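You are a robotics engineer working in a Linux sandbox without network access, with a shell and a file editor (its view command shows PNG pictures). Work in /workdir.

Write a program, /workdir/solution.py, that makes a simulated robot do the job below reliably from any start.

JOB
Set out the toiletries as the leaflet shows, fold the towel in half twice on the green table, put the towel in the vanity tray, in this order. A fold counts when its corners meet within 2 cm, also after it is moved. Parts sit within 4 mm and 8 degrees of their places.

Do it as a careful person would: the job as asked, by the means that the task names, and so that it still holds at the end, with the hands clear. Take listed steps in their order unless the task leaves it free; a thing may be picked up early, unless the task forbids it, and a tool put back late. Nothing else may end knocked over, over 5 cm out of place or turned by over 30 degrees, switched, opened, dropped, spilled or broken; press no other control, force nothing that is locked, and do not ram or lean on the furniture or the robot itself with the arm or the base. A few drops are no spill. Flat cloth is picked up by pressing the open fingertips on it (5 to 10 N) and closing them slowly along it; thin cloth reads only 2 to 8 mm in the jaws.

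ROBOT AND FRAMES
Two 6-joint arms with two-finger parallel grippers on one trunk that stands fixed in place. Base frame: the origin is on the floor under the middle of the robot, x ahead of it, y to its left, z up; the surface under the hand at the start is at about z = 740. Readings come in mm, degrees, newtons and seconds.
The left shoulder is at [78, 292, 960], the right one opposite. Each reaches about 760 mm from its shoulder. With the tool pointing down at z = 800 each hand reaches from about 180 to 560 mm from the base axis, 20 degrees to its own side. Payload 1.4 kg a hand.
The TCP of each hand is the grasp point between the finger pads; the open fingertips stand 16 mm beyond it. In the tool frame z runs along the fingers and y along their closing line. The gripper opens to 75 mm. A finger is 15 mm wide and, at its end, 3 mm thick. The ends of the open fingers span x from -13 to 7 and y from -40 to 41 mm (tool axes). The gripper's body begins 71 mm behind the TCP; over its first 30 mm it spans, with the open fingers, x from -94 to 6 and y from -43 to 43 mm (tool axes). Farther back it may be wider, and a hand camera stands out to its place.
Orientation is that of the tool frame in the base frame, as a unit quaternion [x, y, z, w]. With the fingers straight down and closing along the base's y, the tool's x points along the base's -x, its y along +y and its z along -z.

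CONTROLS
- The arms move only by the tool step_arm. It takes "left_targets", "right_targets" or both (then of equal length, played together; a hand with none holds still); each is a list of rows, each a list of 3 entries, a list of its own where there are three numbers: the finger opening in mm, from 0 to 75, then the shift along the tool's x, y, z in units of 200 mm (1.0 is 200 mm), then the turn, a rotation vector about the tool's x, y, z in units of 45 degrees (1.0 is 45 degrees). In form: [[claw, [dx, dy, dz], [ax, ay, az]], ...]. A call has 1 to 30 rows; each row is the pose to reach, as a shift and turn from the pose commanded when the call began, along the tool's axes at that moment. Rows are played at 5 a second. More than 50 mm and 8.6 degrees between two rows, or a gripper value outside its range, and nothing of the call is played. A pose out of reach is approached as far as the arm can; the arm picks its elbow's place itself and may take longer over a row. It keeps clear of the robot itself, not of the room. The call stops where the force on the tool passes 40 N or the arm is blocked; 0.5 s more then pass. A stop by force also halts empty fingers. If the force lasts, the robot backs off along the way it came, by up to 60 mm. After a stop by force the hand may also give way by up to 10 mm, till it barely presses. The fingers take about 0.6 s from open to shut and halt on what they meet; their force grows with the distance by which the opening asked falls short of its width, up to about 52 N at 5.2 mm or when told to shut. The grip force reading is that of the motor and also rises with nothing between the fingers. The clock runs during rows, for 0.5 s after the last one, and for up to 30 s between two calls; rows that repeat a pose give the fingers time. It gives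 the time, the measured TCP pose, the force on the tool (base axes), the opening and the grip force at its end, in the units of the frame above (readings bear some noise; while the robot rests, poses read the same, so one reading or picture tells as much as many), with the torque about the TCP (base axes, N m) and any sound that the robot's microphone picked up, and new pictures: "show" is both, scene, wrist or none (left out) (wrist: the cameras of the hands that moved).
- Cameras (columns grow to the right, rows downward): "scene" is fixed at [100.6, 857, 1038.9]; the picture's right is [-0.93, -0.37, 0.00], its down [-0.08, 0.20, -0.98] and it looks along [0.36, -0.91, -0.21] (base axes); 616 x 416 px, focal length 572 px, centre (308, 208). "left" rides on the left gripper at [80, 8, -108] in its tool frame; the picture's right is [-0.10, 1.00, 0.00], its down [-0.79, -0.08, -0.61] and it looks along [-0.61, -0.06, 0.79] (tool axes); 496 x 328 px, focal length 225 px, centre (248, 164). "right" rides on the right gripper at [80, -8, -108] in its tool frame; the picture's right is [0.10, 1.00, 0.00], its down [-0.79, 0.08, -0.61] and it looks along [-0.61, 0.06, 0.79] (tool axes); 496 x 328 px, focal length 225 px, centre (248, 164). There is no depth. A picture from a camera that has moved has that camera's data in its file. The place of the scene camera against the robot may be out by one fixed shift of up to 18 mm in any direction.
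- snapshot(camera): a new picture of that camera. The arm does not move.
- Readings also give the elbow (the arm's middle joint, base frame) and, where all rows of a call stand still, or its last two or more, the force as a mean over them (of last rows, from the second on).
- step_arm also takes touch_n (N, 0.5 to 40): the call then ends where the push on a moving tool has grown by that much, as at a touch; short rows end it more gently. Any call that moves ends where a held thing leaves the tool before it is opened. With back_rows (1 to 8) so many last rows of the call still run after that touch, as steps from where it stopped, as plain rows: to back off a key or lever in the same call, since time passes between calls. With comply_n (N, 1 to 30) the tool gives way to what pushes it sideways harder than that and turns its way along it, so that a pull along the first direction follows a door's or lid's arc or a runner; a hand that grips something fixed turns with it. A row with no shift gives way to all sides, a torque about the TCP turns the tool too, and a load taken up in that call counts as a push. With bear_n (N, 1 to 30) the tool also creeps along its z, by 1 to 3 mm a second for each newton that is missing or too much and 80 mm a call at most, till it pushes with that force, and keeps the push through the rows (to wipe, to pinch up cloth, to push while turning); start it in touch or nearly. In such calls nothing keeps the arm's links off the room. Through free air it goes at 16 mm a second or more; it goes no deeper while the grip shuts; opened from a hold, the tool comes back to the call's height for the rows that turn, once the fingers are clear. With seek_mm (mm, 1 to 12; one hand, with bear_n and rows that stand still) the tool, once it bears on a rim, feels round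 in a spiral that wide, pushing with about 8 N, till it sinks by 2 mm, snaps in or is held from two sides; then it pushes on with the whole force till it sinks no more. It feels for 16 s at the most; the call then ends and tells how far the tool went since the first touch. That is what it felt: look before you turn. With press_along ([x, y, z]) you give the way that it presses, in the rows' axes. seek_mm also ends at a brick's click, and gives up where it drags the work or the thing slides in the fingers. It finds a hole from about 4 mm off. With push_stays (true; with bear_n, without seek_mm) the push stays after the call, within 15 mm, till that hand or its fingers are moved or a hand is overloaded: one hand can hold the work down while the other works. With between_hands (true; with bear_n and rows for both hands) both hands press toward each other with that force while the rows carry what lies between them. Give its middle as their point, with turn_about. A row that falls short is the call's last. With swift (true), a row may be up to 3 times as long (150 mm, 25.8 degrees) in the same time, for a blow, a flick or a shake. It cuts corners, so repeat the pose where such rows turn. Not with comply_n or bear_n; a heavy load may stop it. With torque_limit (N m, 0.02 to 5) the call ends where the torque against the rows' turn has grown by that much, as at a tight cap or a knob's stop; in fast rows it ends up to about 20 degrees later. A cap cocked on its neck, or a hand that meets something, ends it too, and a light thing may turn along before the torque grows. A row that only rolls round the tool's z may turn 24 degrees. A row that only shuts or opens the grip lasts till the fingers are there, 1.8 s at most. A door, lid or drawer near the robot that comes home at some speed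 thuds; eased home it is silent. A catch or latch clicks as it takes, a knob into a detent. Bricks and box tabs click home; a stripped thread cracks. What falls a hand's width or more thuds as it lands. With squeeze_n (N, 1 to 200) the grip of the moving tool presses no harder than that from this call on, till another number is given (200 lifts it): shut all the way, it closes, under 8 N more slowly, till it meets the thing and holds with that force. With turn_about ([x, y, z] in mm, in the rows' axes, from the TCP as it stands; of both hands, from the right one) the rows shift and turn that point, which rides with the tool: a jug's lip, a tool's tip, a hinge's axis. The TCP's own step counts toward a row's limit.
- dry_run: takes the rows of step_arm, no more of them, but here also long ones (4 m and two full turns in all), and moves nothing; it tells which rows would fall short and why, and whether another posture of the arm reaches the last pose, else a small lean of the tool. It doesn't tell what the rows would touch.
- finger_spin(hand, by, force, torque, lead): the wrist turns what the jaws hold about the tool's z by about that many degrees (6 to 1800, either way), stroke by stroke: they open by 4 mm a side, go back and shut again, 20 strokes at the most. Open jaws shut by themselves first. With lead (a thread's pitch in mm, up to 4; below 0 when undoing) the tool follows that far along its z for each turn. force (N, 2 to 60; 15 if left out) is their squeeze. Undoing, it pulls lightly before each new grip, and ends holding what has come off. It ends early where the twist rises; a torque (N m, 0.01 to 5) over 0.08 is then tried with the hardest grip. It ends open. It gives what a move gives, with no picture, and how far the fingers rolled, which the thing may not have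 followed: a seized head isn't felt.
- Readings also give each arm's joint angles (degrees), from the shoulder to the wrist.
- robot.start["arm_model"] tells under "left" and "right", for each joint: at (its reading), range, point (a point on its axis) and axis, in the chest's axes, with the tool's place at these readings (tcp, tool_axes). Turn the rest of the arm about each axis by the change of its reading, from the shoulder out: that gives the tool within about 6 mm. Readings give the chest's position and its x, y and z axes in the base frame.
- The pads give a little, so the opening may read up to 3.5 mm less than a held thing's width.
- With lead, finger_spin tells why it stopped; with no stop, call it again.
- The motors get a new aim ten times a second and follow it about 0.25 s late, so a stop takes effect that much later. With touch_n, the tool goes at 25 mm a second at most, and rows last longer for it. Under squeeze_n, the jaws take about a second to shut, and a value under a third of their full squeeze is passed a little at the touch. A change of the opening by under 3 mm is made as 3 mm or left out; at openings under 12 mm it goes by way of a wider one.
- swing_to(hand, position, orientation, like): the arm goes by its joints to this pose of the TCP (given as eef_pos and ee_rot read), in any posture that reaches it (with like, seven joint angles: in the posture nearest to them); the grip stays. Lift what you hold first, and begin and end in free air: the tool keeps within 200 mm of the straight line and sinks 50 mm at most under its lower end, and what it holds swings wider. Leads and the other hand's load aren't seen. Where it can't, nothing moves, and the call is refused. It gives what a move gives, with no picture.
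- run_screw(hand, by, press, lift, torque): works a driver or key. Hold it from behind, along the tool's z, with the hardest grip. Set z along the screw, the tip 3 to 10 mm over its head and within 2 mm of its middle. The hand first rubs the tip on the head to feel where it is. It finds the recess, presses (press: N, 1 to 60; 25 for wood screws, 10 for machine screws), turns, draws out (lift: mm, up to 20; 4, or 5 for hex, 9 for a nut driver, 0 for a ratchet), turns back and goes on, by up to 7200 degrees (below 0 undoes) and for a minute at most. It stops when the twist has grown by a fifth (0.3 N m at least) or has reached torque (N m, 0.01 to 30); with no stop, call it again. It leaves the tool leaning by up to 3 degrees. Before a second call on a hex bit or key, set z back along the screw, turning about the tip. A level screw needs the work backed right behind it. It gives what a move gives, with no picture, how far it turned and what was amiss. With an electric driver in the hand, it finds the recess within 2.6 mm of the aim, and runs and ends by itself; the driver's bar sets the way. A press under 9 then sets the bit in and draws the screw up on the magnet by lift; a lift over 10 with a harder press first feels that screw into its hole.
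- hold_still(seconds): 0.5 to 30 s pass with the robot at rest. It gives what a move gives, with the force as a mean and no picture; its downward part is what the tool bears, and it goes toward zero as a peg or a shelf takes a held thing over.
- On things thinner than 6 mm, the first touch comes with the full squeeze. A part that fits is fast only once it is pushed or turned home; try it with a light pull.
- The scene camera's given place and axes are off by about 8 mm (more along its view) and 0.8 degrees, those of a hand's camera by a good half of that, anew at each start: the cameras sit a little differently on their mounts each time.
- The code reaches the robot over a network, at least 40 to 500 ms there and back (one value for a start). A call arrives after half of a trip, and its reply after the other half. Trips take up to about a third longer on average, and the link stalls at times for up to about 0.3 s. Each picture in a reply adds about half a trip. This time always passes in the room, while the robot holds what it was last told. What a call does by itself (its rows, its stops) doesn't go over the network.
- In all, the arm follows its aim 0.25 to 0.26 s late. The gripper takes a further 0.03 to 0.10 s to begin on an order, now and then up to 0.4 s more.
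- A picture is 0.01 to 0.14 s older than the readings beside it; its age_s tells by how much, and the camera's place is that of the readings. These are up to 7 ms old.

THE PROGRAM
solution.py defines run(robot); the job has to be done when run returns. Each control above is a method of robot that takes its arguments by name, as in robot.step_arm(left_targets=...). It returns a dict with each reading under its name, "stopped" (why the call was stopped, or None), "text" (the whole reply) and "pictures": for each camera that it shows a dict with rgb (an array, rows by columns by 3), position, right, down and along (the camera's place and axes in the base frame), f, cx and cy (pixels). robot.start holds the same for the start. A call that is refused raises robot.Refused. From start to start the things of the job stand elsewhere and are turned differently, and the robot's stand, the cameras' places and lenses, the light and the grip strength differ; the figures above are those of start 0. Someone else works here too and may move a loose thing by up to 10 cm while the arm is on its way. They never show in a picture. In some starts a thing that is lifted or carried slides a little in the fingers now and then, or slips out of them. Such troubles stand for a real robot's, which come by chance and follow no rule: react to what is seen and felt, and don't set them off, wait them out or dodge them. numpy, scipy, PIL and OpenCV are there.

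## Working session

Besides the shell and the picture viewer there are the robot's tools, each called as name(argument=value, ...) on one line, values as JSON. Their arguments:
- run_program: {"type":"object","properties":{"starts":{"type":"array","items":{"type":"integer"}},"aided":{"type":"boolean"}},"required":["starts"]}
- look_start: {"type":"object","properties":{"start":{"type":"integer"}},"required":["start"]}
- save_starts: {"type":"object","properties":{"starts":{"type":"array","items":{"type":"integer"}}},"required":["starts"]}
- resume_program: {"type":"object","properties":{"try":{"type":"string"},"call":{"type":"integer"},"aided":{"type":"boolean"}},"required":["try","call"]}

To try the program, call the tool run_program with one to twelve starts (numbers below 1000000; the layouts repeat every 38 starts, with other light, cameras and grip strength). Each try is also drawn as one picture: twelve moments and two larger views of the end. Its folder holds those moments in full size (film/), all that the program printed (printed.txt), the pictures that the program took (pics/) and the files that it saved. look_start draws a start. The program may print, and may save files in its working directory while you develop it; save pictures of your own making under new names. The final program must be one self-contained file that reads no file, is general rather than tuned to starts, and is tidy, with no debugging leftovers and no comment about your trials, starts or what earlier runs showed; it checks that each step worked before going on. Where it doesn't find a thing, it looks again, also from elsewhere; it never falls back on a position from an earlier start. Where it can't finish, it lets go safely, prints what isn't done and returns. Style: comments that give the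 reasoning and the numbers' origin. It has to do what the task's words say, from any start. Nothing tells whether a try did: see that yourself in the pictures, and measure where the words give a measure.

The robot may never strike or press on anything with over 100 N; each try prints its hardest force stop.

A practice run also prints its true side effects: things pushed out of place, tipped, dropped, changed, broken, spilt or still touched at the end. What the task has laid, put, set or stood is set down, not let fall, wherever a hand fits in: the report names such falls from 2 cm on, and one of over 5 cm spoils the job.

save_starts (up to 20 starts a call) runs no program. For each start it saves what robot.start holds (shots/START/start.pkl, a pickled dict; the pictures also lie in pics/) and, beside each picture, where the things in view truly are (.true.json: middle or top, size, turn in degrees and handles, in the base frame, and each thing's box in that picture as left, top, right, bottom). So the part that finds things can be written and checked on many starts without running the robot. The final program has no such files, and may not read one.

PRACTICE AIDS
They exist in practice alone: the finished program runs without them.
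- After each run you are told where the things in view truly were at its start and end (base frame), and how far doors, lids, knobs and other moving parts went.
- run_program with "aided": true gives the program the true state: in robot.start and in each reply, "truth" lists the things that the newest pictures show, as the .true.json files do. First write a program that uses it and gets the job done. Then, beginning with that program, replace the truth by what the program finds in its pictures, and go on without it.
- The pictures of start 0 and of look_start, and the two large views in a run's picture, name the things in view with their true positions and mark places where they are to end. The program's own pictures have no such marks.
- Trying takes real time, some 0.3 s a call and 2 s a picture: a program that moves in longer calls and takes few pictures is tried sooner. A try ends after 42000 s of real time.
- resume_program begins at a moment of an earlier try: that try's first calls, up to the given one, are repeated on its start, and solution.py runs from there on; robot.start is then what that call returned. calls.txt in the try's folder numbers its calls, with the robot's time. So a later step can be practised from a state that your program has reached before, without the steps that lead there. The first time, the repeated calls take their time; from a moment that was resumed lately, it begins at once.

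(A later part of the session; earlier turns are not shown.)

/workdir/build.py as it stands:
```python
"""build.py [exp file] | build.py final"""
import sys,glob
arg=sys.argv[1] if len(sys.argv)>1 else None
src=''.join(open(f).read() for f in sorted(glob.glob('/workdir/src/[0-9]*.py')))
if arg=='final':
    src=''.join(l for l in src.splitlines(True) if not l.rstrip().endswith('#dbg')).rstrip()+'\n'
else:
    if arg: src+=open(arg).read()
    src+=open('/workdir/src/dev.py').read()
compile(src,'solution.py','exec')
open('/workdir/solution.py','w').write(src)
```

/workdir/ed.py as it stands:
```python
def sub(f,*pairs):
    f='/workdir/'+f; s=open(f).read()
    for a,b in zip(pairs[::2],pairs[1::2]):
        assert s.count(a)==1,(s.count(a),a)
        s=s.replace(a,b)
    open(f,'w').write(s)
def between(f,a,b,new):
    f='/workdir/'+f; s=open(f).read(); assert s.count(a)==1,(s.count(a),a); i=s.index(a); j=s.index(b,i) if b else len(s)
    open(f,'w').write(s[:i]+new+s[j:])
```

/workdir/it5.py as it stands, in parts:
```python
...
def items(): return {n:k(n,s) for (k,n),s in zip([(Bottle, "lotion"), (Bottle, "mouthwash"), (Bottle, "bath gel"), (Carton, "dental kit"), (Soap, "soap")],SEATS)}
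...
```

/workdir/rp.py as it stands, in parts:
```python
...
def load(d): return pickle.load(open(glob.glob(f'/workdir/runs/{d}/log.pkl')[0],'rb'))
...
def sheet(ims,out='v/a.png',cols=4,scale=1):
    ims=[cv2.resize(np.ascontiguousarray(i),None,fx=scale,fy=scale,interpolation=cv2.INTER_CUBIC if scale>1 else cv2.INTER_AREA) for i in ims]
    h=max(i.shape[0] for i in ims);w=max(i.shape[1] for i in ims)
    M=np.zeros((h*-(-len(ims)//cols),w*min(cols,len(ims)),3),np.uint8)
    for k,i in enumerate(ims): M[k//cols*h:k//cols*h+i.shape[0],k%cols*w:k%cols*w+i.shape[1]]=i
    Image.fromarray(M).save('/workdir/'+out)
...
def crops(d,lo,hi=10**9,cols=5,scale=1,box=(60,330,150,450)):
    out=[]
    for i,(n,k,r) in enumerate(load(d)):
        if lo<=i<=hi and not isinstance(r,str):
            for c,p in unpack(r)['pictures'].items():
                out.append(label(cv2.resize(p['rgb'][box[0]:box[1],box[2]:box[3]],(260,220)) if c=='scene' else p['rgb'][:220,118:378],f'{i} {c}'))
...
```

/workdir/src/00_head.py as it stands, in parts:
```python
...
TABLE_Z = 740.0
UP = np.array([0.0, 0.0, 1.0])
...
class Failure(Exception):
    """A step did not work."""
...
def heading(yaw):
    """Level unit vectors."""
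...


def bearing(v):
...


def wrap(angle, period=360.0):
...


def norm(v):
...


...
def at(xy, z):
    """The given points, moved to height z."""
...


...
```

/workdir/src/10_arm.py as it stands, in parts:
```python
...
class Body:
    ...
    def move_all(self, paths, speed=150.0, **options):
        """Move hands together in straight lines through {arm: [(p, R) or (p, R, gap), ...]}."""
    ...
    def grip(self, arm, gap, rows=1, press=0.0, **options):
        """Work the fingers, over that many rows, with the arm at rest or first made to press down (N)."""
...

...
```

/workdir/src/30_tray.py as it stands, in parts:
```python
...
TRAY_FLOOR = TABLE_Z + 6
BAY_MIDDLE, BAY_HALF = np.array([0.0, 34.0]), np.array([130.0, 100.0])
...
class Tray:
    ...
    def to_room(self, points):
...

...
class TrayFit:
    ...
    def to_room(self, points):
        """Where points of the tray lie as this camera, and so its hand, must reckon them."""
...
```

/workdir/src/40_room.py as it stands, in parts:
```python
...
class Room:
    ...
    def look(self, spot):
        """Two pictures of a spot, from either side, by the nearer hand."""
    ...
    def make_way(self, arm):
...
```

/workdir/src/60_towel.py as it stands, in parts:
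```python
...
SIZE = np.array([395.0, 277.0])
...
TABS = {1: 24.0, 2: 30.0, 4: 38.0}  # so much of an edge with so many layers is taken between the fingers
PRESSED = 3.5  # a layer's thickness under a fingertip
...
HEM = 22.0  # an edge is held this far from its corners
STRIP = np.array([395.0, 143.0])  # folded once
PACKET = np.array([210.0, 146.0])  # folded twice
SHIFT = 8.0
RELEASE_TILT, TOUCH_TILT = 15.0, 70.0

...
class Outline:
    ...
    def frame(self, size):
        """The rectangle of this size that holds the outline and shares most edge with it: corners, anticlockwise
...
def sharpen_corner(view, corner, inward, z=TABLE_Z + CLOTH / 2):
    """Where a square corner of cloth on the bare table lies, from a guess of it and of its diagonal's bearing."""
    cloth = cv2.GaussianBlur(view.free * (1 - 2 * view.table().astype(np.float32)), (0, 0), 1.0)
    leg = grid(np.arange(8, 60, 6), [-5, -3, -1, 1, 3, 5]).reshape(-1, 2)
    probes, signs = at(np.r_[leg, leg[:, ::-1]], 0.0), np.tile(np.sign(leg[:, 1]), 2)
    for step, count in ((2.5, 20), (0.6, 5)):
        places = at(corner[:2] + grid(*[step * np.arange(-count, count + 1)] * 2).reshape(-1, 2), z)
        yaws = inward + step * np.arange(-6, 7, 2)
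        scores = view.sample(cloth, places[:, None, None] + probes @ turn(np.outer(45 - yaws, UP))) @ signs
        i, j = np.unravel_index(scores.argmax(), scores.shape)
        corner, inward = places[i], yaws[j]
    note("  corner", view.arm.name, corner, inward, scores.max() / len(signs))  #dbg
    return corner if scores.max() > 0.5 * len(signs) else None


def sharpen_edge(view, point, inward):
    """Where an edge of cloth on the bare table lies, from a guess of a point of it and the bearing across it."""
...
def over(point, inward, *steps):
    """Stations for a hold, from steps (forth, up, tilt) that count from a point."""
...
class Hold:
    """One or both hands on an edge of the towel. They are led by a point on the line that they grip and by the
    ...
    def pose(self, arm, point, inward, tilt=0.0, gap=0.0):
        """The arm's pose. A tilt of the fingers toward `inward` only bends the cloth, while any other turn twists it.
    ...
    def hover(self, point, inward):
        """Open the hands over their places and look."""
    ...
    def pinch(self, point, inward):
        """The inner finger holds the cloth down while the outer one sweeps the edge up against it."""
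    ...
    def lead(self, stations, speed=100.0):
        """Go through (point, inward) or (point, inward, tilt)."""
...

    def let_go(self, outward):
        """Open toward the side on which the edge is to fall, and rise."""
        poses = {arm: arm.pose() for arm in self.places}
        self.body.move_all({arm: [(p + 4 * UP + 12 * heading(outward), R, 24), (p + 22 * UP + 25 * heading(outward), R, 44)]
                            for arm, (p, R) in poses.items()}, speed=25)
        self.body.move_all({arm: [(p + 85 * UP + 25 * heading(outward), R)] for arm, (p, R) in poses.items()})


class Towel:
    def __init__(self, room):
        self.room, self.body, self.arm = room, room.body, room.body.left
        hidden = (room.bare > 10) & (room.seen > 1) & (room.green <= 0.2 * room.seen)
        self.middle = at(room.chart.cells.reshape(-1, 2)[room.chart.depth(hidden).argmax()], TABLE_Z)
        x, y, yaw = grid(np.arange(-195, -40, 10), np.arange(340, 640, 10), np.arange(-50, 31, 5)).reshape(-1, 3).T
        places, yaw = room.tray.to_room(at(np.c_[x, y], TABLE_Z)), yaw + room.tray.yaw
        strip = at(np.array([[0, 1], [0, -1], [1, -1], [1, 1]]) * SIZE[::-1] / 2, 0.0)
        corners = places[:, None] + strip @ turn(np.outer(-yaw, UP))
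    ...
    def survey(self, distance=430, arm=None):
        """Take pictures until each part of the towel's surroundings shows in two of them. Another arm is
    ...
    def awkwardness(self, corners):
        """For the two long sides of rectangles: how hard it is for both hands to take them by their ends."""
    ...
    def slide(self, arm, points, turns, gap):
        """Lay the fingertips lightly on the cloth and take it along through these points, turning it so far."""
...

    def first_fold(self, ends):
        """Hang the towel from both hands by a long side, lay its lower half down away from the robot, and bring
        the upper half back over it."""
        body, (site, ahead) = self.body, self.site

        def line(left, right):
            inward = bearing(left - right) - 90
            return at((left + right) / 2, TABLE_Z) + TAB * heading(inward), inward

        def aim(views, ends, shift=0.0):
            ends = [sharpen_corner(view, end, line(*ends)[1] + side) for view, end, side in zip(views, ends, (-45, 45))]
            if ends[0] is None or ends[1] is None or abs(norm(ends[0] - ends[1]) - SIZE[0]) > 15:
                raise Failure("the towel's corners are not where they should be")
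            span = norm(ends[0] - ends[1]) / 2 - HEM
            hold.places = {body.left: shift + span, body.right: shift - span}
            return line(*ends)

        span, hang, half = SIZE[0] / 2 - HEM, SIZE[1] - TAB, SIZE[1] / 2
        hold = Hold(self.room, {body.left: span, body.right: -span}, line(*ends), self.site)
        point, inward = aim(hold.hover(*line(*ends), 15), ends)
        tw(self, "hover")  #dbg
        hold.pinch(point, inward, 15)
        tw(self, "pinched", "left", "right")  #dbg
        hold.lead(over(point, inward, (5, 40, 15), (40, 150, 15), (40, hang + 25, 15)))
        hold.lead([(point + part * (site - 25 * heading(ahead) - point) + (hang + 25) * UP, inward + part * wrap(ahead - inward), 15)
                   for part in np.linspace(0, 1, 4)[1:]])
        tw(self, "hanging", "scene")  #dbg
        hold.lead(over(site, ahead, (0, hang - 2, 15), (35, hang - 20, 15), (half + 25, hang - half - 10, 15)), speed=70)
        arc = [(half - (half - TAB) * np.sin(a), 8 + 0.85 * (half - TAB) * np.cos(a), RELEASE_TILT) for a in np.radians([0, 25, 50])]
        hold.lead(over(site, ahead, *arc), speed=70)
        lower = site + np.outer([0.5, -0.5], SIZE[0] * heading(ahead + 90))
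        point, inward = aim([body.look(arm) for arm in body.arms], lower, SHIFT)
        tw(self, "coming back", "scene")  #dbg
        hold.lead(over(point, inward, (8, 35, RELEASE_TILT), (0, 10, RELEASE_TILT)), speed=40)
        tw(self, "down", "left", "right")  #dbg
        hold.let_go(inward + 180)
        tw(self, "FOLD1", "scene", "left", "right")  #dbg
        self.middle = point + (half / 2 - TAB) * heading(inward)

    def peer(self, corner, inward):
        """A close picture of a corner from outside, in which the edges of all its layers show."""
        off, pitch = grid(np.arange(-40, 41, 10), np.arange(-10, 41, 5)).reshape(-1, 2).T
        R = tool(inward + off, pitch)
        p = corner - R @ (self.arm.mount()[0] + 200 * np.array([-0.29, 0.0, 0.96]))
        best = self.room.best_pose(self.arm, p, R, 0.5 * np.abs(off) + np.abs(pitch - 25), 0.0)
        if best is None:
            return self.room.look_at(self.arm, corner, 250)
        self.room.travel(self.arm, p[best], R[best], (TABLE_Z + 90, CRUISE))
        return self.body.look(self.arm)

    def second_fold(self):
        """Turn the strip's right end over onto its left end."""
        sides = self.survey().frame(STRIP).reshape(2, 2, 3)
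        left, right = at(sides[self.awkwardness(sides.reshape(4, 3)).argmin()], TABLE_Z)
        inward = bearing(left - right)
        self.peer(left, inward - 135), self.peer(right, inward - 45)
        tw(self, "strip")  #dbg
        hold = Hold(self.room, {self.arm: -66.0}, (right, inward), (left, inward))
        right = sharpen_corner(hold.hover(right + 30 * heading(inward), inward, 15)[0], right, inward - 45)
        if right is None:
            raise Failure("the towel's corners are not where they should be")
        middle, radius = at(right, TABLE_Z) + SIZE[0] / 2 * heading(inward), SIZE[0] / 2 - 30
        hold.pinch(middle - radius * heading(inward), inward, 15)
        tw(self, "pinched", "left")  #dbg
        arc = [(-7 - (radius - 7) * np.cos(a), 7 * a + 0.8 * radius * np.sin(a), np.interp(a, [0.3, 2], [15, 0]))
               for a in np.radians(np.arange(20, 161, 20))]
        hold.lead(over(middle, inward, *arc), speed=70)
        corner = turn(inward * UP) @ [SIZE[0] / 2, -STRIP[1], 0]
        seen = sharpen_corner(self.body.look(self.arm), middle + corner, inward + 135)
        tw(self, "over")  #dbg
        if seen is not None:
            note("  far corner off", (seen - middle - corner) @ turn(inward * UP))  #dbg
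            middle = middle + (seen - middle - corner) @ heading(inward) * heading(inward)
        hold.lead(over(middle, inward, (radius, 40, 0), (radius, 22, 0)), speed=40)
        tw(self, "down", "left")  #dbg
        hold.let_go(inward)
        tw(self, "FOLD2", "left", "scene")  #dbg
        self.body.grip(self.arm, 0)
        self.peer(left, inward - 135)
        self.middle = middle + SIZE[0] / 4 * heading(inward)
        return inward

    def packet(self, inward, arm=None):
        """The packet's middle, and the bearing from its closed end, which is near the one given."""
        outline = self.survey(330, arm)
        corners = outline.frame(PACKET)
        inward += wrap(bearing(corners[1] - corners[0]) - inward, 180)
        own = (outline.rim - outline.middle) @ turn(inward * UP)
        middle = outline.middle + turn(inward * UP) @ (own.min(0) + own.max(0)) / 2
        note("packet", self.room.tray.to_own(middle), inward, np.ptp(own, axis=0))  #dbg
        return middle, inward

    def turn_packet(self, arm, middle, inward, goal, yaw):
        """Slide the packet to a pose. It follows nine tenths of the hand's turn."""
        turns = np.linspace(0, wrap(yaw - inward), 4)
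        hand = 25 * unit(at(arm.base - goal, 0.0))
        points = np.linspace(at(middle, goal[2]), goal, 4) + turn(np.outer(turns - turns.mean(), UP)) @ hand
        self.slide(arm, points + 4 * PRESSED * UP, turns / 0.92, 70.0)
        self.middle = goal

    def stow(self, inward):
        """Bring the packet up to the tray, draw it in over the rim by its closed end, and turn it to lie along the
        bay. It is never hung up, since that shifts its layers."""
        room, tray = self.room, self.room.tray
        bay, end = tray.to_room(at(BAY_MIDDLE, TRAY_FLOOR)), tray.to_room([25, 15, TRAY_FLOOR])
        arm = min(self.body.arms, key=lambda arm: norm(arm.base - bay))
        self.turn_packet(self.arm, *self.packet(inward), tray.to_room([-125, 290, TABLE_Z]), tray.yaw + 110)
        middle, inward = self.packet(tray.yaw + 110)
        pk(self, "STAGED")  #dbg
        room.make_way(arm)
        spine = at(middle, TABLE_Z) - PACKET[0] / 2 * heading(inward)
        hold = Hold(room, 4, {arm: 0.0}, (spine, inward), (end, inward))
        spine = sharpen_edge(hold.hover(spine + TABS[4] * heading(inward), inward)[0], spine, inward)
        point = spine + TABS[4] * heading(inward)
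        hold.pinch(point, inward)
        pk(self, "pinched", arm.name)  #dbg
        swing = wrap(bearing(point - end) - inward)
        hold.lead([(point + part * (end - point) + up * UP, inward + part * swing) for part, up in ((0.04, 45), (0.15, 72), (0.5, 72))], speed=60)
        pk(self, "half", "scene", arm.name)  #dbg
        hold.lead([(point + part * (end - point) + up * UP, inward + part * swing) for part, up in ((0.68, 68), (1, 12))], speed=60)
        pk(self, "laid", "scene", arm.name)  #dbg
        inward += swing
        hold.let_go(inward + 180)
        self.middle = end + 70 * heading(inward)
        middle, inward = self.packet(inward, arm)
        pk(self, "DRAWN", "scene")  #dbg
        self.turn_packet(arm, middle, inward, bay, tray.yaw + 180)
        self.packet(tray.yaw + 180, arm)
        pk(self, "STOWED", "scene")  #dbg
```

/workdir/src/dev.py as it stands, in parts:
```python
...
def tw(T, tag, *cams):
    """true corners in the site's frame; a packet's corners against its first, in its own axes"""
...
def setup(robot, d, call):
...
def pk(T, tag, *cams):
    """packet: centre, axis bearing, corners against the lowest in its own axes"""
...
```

View /workdir/v/a.png

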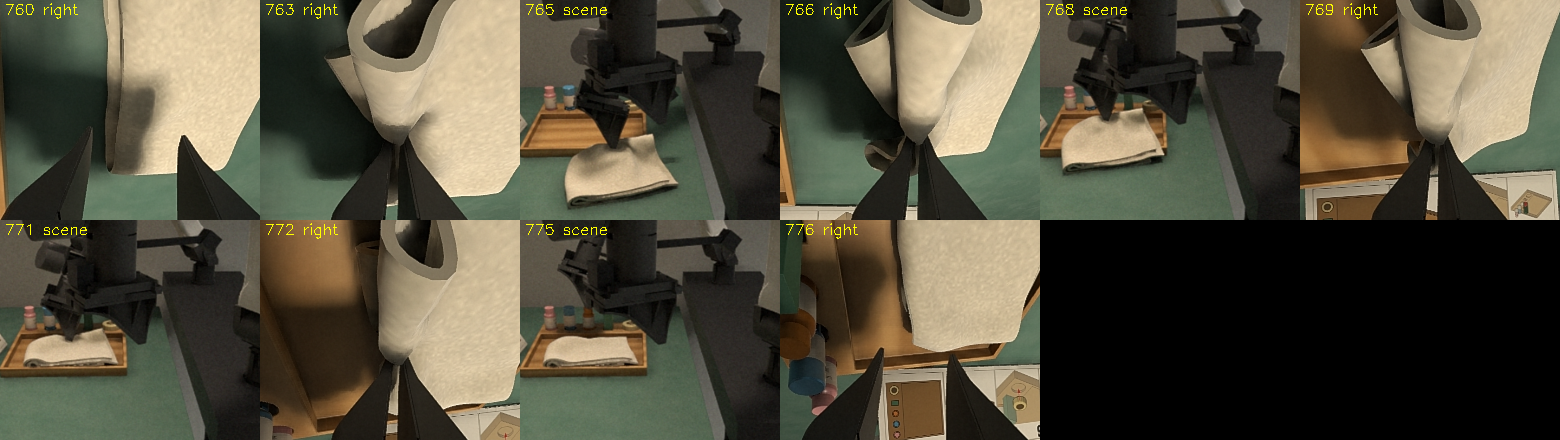

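```bash
cd /workdir && cat > exp/e24.py <<'E'
def run(robot):
    self = T = setup(robot, '036_start17', 739)
    M, a = pk(T, 'start'); T.middle = at(M, 740.)
    room, tray = self.room, self.room.tray; arm = T.body.right
    LONG = MODE == 'b'
    x = 0 if LONG else -30
    end = tray.to_room([x, -66 + (42 if LONG else 25), TRAY_FLOOR])
    self.turn_packet(self.arm, tray.to_room([-121, 297, 745]), 109.5, tray.to_room([x, 275 if LONG else 305, TABLE_Z]), tray.yaw + 90 + 90 * LONG)
    middle, inward = self.packet(tray.yaw + 90 + 90 * LONG); inward -= 90 * LONG
    pk(self, "STAGED")
    room.make_way(arm)
    spine = at(middle, TABLE_Z) - PACKET[int(LONG)] / 2 * heading(inward)
    hold = Hold(room, 4, {arm: 0.0}, (spine, inward), (end, inward))
    spine = sharpen_edge(hold.hover(spine + TABS[4] * heading(inward), inward)[0], spine, inward)
    point = spine + TABS[4] * heading(inward)
    hold.pinch(point, inward)
    pk(self, "pinched", arm.name)
    last = tray.yaw + 90
    hold.lead(over(point, inward, (-8, 30), (-30, 50)), speed=60)
    pk(self, "lifted", "scene")
    for f, z in ((130, 45), (80, 35), (40, 22), (0, 14 if LONG else 24)):
        hold.lead(over(end, last, (f, z)), speed=60)
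        pk(self, "at %d" % f, "scene")
    hold.let_go(last + 180)
    pk(self, "STOWED", "scene", arm.name)
E
(echo "MODE='b'"; cat exp/e24.py) > exp/tmp.py; python3 build.py exp/tmp.py
```

```text
(no output)
```

resume_program(try="036_start17", call=739, aided=true)

```text
start 17: the program ran to its end; ended at 1396 s after 38 calls; force stops 0; side effects: none; picture: runs/038_start17/film.png
truly, at the start (base frame, mm): lotion bottle middle [343.0, 144.0, 779.0], turned -38.0 degrees; mouthwash bottle middle [360.0, -269.0, 779.0], turned 141.0 degrees; bath gel bottle middle [286.0, 198.0, 779.0], turned 143.0 degrees; dental kit middle [213.0, -78.0, 785.0], turned -50.0 degrees; wrapped soap middle [214.0, -268.0, 750.0], turned 136.0 degrees; towel middle [309.0, 397.0, 760.0], its own corners [[325.0, 437.0, 743.0], [358.0, 317.0, 744.0], [266.0, 276.0, 743.0], [247.0, 525.0, 743.0]], 32% lying open; green table top [530.0, 220.0, 740.0], turned -90.0 degrees; vanity tray top [420.0, -41.0, 746.0], turned -90.0 degrees; vanity tray middle [420.0, -75.0, 752.0], turned -90.0 degrees
truly, at the end (base frame, mm): lotion bottle middle [530.0, -178.0, 787.0], turned -87.0 degrees; mouthwash bottle middle [481.0, -181.0, 787.0], turned 165.0 degrees; bath gel bottle middle [431.0, -179.0, 787.0], turned 86.0 degrees; dental kit middle [379.0, -186.0, 795.0], turned -90.0 degrees; wrapped soap middle [320.0, -178.0, 768.0], turned -50.0 degrees; towel middle [415.0, -44.0, 761.0], its own corners [[330.0, 6.0, 755.0], [299.0, 3.0, 751.0], [312.0, -6.0, 762.0], [332.0, 14.0, 749.0]], 25% lying open; green table top [530.0, 220.0, 740.0], turned -90.0 degrees; vanity tray top [420.0, -41.0, 746.0], turned -90.0 degrees; vanity tray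 middle [420.0, -75.0, 752.0], turned -90.0 degrees; leaflet middle [702.0, 84.0, 873.0], turned -97.0 degrees
```

```bash
cd /workdir && (echo "MODE='a'"; cat exp/e24.py) > exp/tmp.py; python3 build.py exp/tmp.py
```

```text
(no output)
```

resume_program(try="036_start17", call=739, aided=true)

```text
start 17: the program ran to its end; ended at 1390 s after 38 calls; force stops 0; side effects: none; picture: runs/039_start17/film.png
truly, at the start (base frame, mm): lotion bottle middle [343.0, 144.0, 779.0], turned -38.0 degrees; mouthwash bottle middle [360.0, -269.0, 779.0], turned 141.0 degrees; bath gel bottle middle [286.0, 198.0, 779.0], turned 143.0 degrees; dental kit middle [213.0, -78.0, 785.0], turned -50.0 degrees; wrapped soap middle [214.0, -268.0, 750.0], turned 136.0 degrees; towel middle [309.0, 397.0, 760.0], its own corners [[325.0, 437.0, 743.0], [358.0, 317.0, 744.0], [266.0, 276.0, 743.0], [247.0, 525.0, 743.0]], 32% lying open; green table top [530.0, 220.0, 740.0], turned -90.0 degrees; vanity tray top [420.0, -41.0, 746.0], turned -90.0 degrees; vanity tray middle [420.0, -75.0, 752.0], turned -90.0 degrees
truly, at the end (base frame, mm): lotion bottle middle [531.0, -178.0, 787.0], turned -87.0 degrees; mouthwash bottle middle [481.0, -181.0, 787.0], turned 165.0 degrees; bath gel bottle middle [431.0, -178.0, 787.0], turned 86.0 degrees; dental kit middle [379.0, -177.0, 793.0], turned -90.0 degrees; wrapped soap middle [320.0, -177.0, 768.0], turned -50.0 degrees; towel middle [385.0, -41.0, 758.0], its own corners [[439.0, 49.0, 756.0], [442.0, 71.0, 771.0], [442.0, 53.0, 772.0], [441.0, 52.0, 749.0]], 28% lying open; green table top [530.0, 220.0, 740.0], turned -90.0 degrees; vanity tray top [420.0, -41.0, 746.0], turned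 -90.0 degrees; vanity tray middle [420.0, -75.0, 752.0], turned -90.0 degrees; leaflet middle [702.0, 84.0, 873.0], turned -97.0 degrees
```

```bash
cd /workdir; cat runs/03[89]*/notes.txt | grep -E " mid |rror|ailure" | cut -c1-170; python3 -c "
from rp import *
crops('038_*',762,cols=8,scale=.75);a=np.array(Image.open('v/a.png'));crops('039_*',762,cols=8,scale=.75);sheet([a,np.array(Image.open('v/a.png'))],cols=1)"
```

```text
[739] start mid [-114.  289.] axis 110 22 size 200 135 top 772.00 z0 8 [[29,-8,-1],[12,1,11],[2,-3,-5]] D 30
[755] STAGED mid [ -8. 279.] axis -178 94 size 200 135 top 770.00 z0 8 [[29,-8,0],[12,0,11],[1,-4,-5]] D 29
[763] pinched mid [ -7. 274.] axis -177 98 size 191 130 top 791.00 z0 9 [[30,-6,3],[12,-1,10],[2,-3,-6]] D 30
[765] lifted mid [-14. 253.] axis -179 93 size 193 114 top 822.00 z0 8 [[30,-3,-1],[12,0,10],[2,-4,-5]] D 30
[767] at 130 mid [-10. 157.] axis -161 108 size 172 120 top 834.00 z0 9 [[28,-10,1],[14,0,10],[1,-3,-6]] D 29
[769] at 80 mid [ -9. 103.] axis -162 111 size 180 117 top 819.00 z0 33 [[30,-6,-2],[19,7,2],[-2,-8,-2]] D 32
[771] at 40 mid [-6. 68.] axis -169 99 size 194 103 top 812.00 z0 15 [[30,-2,-4],[20,10,8],[-2,-8,-6]] D 33
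[773] at 0 mid [-6. 32.] axis -172 93 size 184 112 top 806.00 z0 15 [[30,-1,-4],[20,11,8],[-3,-7,-6]] D 33
[777] STOWED mid [-5. 31.] axis -168 94 size 188 122 top 790.00 z0 15 [[31,-3,-4],[20,8,7],[-4,-7,-6]] D 34
[739] start mid [-114.  289.] axis 110 22 size 200 135 top 772.00 z0 8 [[29,-8,-1],[12,1,11],[2,-3,-5]] D 30
[755] STAGED mid [-41. 293.] axis 88 0 size 201 135 top 772.00 z0 8 [[28,-8,1],[12,1,10],[2,-3,-5]] D 29
[763] pinched mid [-39. 291.] axis 89 0 size 189 128 top 775.00 z0 9 [[29,-7,-1],[12,0,10],[2,-3,-6]] D 29
[765] lifted mid [-46. 267.] axis 87 -1 size 183 129 top 816.00 z0 9 [[29,-7,1],[11,0,9],[2,-3,-6]] D 30
[767] at 130 mid [-37. 162.] axis 92 4 size 182 135 top 822.00 z0 9 [[28,-7,3],[9,1,10],[2,-3,-6]] D 28
[769] at 80 mid [-36. 110.] axis 91 0 size 179 128 top 812.00 z0 9 [[22,-6,-3],[4,-2,12],[2,-3,-6]] D 22
[771] at 40 mid [-36.  71.] axis 93 3 size 178 132 top 800.00 z0 36 [[23,-5,7],[2,-3,12],[5,-3,-6]] D 23
[773] at 0 mid [-35.  37.] axis 93 3 size 179 135 top 805.00 z0 16 [[21,-4,15],[3,-3,16],[2,-2,-7]] D 21
[777] STOWED mid [-35.  34.] axis 94 5 size 194 135 top 779.00 z0 16 [[22,-5,15],[4,-3,16],[3,-2,-7]] D 22
```

View /workdir/v/a.png

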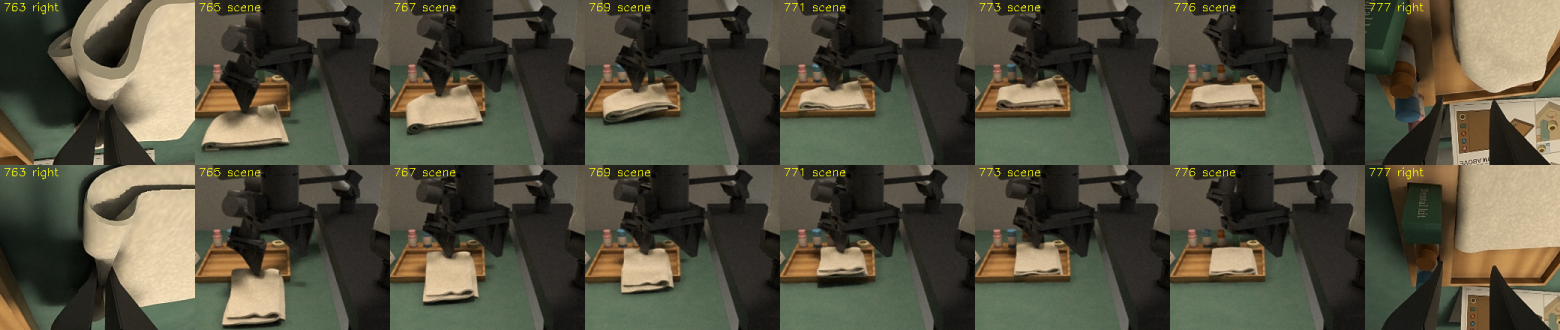

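```bash
cd /workdir && python3 - <<'E'
from ed import *
F='src/60_towel.py'
between(F,'    def first_fold(','    def peer','''    def first_fold(self, ends):
        """Hang the towel from both hands by a long side, lay its lower half down away from the robot, and bring
        the upper half back over it."""
        body, (site, ahead), tab = self.body, self.site, TABS[1]

        def line(left, right):
            inward = bearing(left - right) - 90
            return at((left + right) / 2, TABLE_Z) + tab * heading(inward), inward

        def aim(views, ends, shift=0.0, stretch=0.0):
            ends = [sharpen_corner(view, end, line(*ends)[1] + side) for view, end, side in zip(views, ends, (-45, 45))]
            if abs(norm(ends[0] - ends[1]) - SIZE[0]) > 15:
                raise Failure("the towel's corners are not where they should be")
            span = norm(ends[0] - ends[1]) / 2 - HEM + stretch
            hold.places = {body.left: shift + span, body.right: shift - span}
            return line(*ends)

        span, hang, half = SIZE[0] / 2 - HEM, SIZE[1] - tab, SIZE[1] / 2
        hold = Hold(self.room, 1, {body.left: span, body.right: -span}, line(*ends), self.site)
        point, inward = aim(hold.hover(*line(*ends)), ends)
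        tw(self, "hover")  #dbg
        hold.pinch(point, inward)
        tw(self, "pinched", "left", "right")  #dbg
        hold.lead(over(point, inward, (5, 40), (40, 150), (40, hang + 45)))
        hold.lead([(point + part * (site - 55 * heading(ahead) - point) + (hang + 45) * UP, inward + part * wrap(ahead - inward))
                   for part in np.linspace(0, 1, 4)[1:]])
        tw(self, "hanging", "scene")  #dbg
        hold.lead(over(site, ahead, (-40, hang + 12), (35, hang - 20), (half + 25, hang - half - 10)), speed=70)
        arc = [(half - (half - tab) * np.sin(a), 8 + 0.85 * (half - tab) * np.cos(a)) for a in np.radians([0, 25, 50])]
        hold.places = {arm: place + np.sign(place) * STRETCH for arm, place in hold.places.items()}
        hold.lead(over(site, ahead, *arc), speed=70)
        lower = site + np.outer([0.5, -0.5], SIZE[0] * heading(ahead + 90))
        point, inward = aim([body.look(arm) for arm in body.arms], lower, SHIFT, STRETCH)
        tw(self, "coming back", "scene")  #dbg
        hold.lead(over(point, inward, (8, 35), (0, 11)), speed=40)
        tw(self, "down", "left", "right")  #dbg
        hold.let_go(inward + 180)
        tw(self, "FOLD1", "scene", "left", "right")  #dbg
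        self.middle = point + (half / 2 - tab) * heading(inward)

''')
between(F,'    def second_fold(','    def packet','''    def second_fold(self):
        """Turn the strip's right end over onto its left end."""
        corners, tab = self.survey().frame(STRIP), TABS[2]
        ends = corners.reshape(2, 2, 3)[self.awkwardness(corners).argmin()]
        sides = bearing(ends[0] - ends[1]) - np.array([135, 45])
        left, right = at([sharpen_corner(self.peer(end, side), end, side) for end, side in zip(ends, sides)], TABLE_Z)
        inward = bearing(left - right)
        tw(self, "strip")  #dbg
        left, right = left + 66 * heading(inward - 90), right + 66 * heading(inward - 90)
        hold = Hold(self.room, 2, {self.arm: 0.0}, (right, inward), (left, inward))
        right = sharpen_edge(hold.hover(right + tab * heading(inward), inward)[0], right, inward)
        hold.pinch(right + tab * heading(inward), inward)
        tw(self, "pinched", "left")  #dbg
        radius = SIZE[0] / 2 - tab
        arc = [(-7 - (radius - 7) * np.cos(a), 7 * a + 0.8 * radius * np.sin(a), -hold.tilt * min(a / 2, 1))
               for a in np.radians(np.arange(20, 161, 20))]
        hold.lead(over((left + right) / 2, inward, *arc), speed=70)
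        left = sharpen_edge(self.body.look(self.arm), left, inward + 180)
        tw(self, "over")  #dbg
        hold.lead(over(left, inward, (-tab, 40, -hold.tilt), (-tab, 20, -hold.tilt)), speed=40)
        tw(self, "down", "left")  #dbg
        hold.let_go(inward)
        tw(self, "FOLD2", "left", "scene")  #dbg
        self.body.grip(self.arm, 0)
        self.peer(left + 66 * heading(inward + 90), inward - 135)
        self.middle = left - SIZE[0] / 4 * heading(inward)
        return inward

''')
between(F,'    def turn_packet(','','''    def stow(self, inward):
        """Slide the packet up to the tray and draw it in over the rim by its closed end. It is never hung up,
        since that shifts its layers."""
        room, tray = self.room, self.room.tray
        arm = min(self.body.arms, key=lambda arm: norm(arm.base - tray.to_room(at(BAY_MIDDLE, 0.0))))
        places = tray.to_room([[x, 295, TABLE_Z] for x in (-40, -55, -70, -85)])
        stage, last = places[np.maximum(norm((places - arm.base)[:, :2]), 650).argmin()], tray.yaw + 90
        middle, inward = self.packet(inward)
        self.slide(self.arm, at(np.linspace(middle, stage, 3), TABLE_Z + 4 * PRESSED), np.linspace(0, wrap(last - inward) / 0.92, 3), 70.0)
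        self.middle = stage
        middle, inward = self.packet(last)
        pk(self, "STAGED")  #dbg
        room.make_way(arm)
        spine, end = at(middle, TABLE_Z) - PACKET[0] / 2 * heading(inward), tray.to_room([-38, -41, TRAY_FLOOR])
        hold = Hold(room, 4, {arm: 0.0}, (spine, inward), (end, last))
        point = sharpen_edge(hold.hover(spine + TABS[4] * heading(inward), inward)[0], spine, inward) + TABS[4] * heading(inward)
        hold.pinch(point, inward)
        pk(self, "pinched", arm.name)  #dbg
        hold.lead(over(point, inward, (-8, 30), (-30, LIFT - 10)) + over(end, last, (LIFT + 60, LIFT, -15), (LIFT, 0.7 * LIFT, -25), (0, 22, -30)), speed=60)
        pk(self, "laid", "scene", arm.name)  #dbg
        hold.let_go(last + 180, 0.4)
        self.middle = end + 70 * heading(last)
        self.packet(last, arm)
        pk(self, "STOWED", "scene")  #dbg
''')
between(F,'    def let_go(','class Towel','''    def let_go(self, outward, share=1.0):
        """Open toward the side on which the edge is to fall, or by a share of that where there is little room, and rise."""
        poses, way = {arm: arm.pose() for arm in self.places}, share * heading(outward)
        self.body.move_all({arm: [(p + 4 * UP + 12 * way, R, 24), (p + 22 * UP + 25 * way, R, 24 + 20 * share)]
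                            for arm, (p, R) in poses.items()}, speed=25)
        self.body.move_all({arm: [(p + 85 * UP + 25 * way, R)] for arm, (p, R) in poses.items()})


''')
sub(F,'RELEASE_TILT, TOUCH_TILT = 15.0, 70.0','STRETCH, LIFT = 3.0, 60.0','''    return corner if scores.max() > 0.5 * len(signs) else None
''','''    if scores.max() < 0.45 * len(signs):
        raise Failure("the towel's corner is not where it should be")
    return corner
''')
E
cat > exp/e25.py <<'E'
def run(robot):
    T = setup(robot, '024_start1', 350)
    T.first_fold(at([[372,424],[444,35]], 745.))
    T.stow(T.second_fold())
E
python3 build.py exp/e25.py
```

```text
(no output)
```

resume_program(try="024_start1", call=350, aided=true)

```text
start 1: the program ran to its end; ended at 622 s after 50 calls; force stops 0; side effects: none; picture: runs/040_start1/film.png
truly, at the start (base frame, mm): lotion bottle middle [430.0, 69.0, 779.0], turned 90.0 degrees; mouthwash bottle middle [443.0, -75.0, 779.0], turned 164.0 degrees; bath gel bottle middle [449.0, -278.0, 779.0], turned 85.0 degrees; dental kit middle [400.0, -146.0, 785.0], turned -89.0 degrees; wrapped soap middle [544.0, -404.0, 750.0], turned -158.0 degrees; towel middle [536.0, 372.0, 762.0], its own corners [[544.0, 408.0, 743.0], [600.0, 292.0, 743.0], [539.0, 264.0, 770.0], [454.0, 470.0, 743.0]], 30% lying open; green table top [730.0, 170.0, 740.0], turned -90.0 degrees; vanity tray top [620.0, -91.0, 746.0], turned -90.0 degrees; vanity tray middle [620.0, -125.0, 752.0], turned -90.0 degrees
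truly, at the end (base frame, mm): lotion bottle middle [731.0, -228.0, 787.0], turned 41.0 degrees; mouthwash bottle middle [680.0, -229.0, 787.0], turned 88.0 degrees; bath gel bottle middle [631.0, -228.0, 787.0], turned 82.0 degrees; dental kit middle [581.0, -228.0, 793.0], turned -90.0 degrees; wrapped soap middle [521.0, -229.0, 768.0], turned -169.0 degrees; towel middle [450.0, 301.0, 746.0], its own corners [[372.0, 500.0, 743.0], [355.0, 106.0, 739.0], [420.0, 111.0, 750.0], [406.0, 491.0, 753.0]], 60% lying open; green table top [730.0, 170.0, 740.0], turned -90.0 degrees; vanity tray top [620.0, -91.0, 746.0], turned -90.0 degrees; vanity tray middle [620.0, -125.0, 752.0], turned -90.0 degrees
e) for end, side in zip(ends, sides)], TABLE_Z)
                      ~~~~~~~~~~~~~~^^^^^^^^^^^^^^^^^^^^^^^^^^^^^^^^^
  File "solution.py", line 1557, in sharpen_corner
    raise Failure("the towel's corner is not where it should be")
<run_path>.Failure: the towel's corner is not where it should be
```

```bash
cd /workdir; cat runs/040*/notes.txt | grep -v "shot\| led " | cut -c1-150; python3 -c "
from rp import *
crops('040_*',360,430,cols=6)"
```

```text
[350] site [412.4 284.7 740. ] -5.00 [-195.  410.  740.] 63.74
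[358]   corner left [363.9 417.7 742.5] -29.51 0.87
[358]   corner right [440.2  41.3 742.5] 56.69 0.89
[358] hover [[208,207,8],[318,-175,3],[50,-243,3],[-56,124,3]]   D []
[359]   down left [-0.8   0.56  0.07] pitch 0 J3 124.42 [-0.6  0.   1.9]
[359]   down right [ 0.62 -0.2   5.46] pitch 25 J3 69.91 [1.3 1.2 2. ]
[360]   pinch left [-11.41  -3.02  -2.1 ] gap 2.60 [-3.5 -0.5  6.2]
[360]   pinch right [-5.98  1.02  2.57] gap 2.40 [-4.6 -3.5  7. ]
[362] pinched [[202,205,8],[308,-178,3],[63,-225,13],[-43,117,9]] tips [[-41,107,1],[59,-213,6]] D []
[365] hanging [[-71,199,36],[-59,-197,33],[-61,-176,304],[-57,180,303]] tips [[-56,168,297],[-55,-169,303]] D [23, 21]
[371]   corner left [377.2 499.  742.5] -56.40 0.80
[371]   corner right [423.2  94.8 742.5] 35.00 0.46
[372] coming back [[-51,201,3],[-59,-194,-7],[55,-183,78],[51,180,75]] tips [[51,170,70],[54,-169,77]] D []
[375] down [[-75,209,3],[-54,-184,-1],[51,-159,28],[-29,205,19]] tips [[-29,197,13],[50,-145,26]] D [46]
[380] FOLD1 [[-72,210,3],[-54,-184,-1],[10,-174,10],[-37,204,13]]   D [35, 65]
[397]   corner left [356.3 504.1 742.5] -51.20 0.88
[400]   corner left [377.  104.8 742.5] 41.20 0.42
[400] Traceback (most recent call last):
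  File "solution.py", line 1936, in run
    try: _run(_Logged(robot))
         ~~~~^^^^^^^^^^^^^^^^
  File "solution.py", line 1903, in run
    T.stow(T.second_fold())
           ~~~~~~~~~~~~~^^
  File "solution.py", line 1843, in second_fold
    left, right = at([sharpen_corner(self.peer(end, side), end, side) for end, side in zip(ends, sides)], TABLE_Z)
                      ~~~~~~~~~~~~~~^^^^^^^^^^^^^^^^^^^^^^^^^^^^^^^^^
  File "solution.py", line 1557, in sharpen_corner
    raise Failure("the towel's corner is not where it should be")
<run_path>.Failure: the towel's corner is not where it should be

[400] real 165.76 cpu 2.79
```

View /workdir/v/a.png

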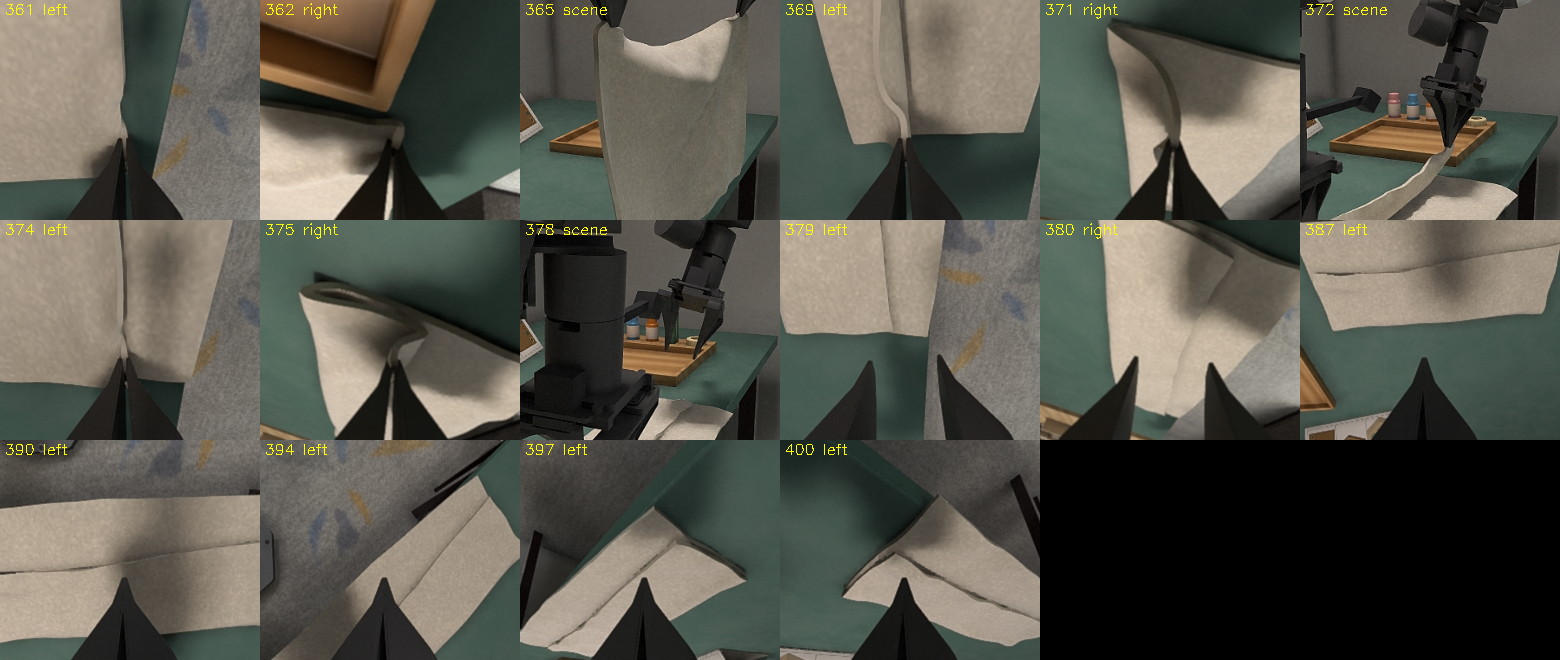

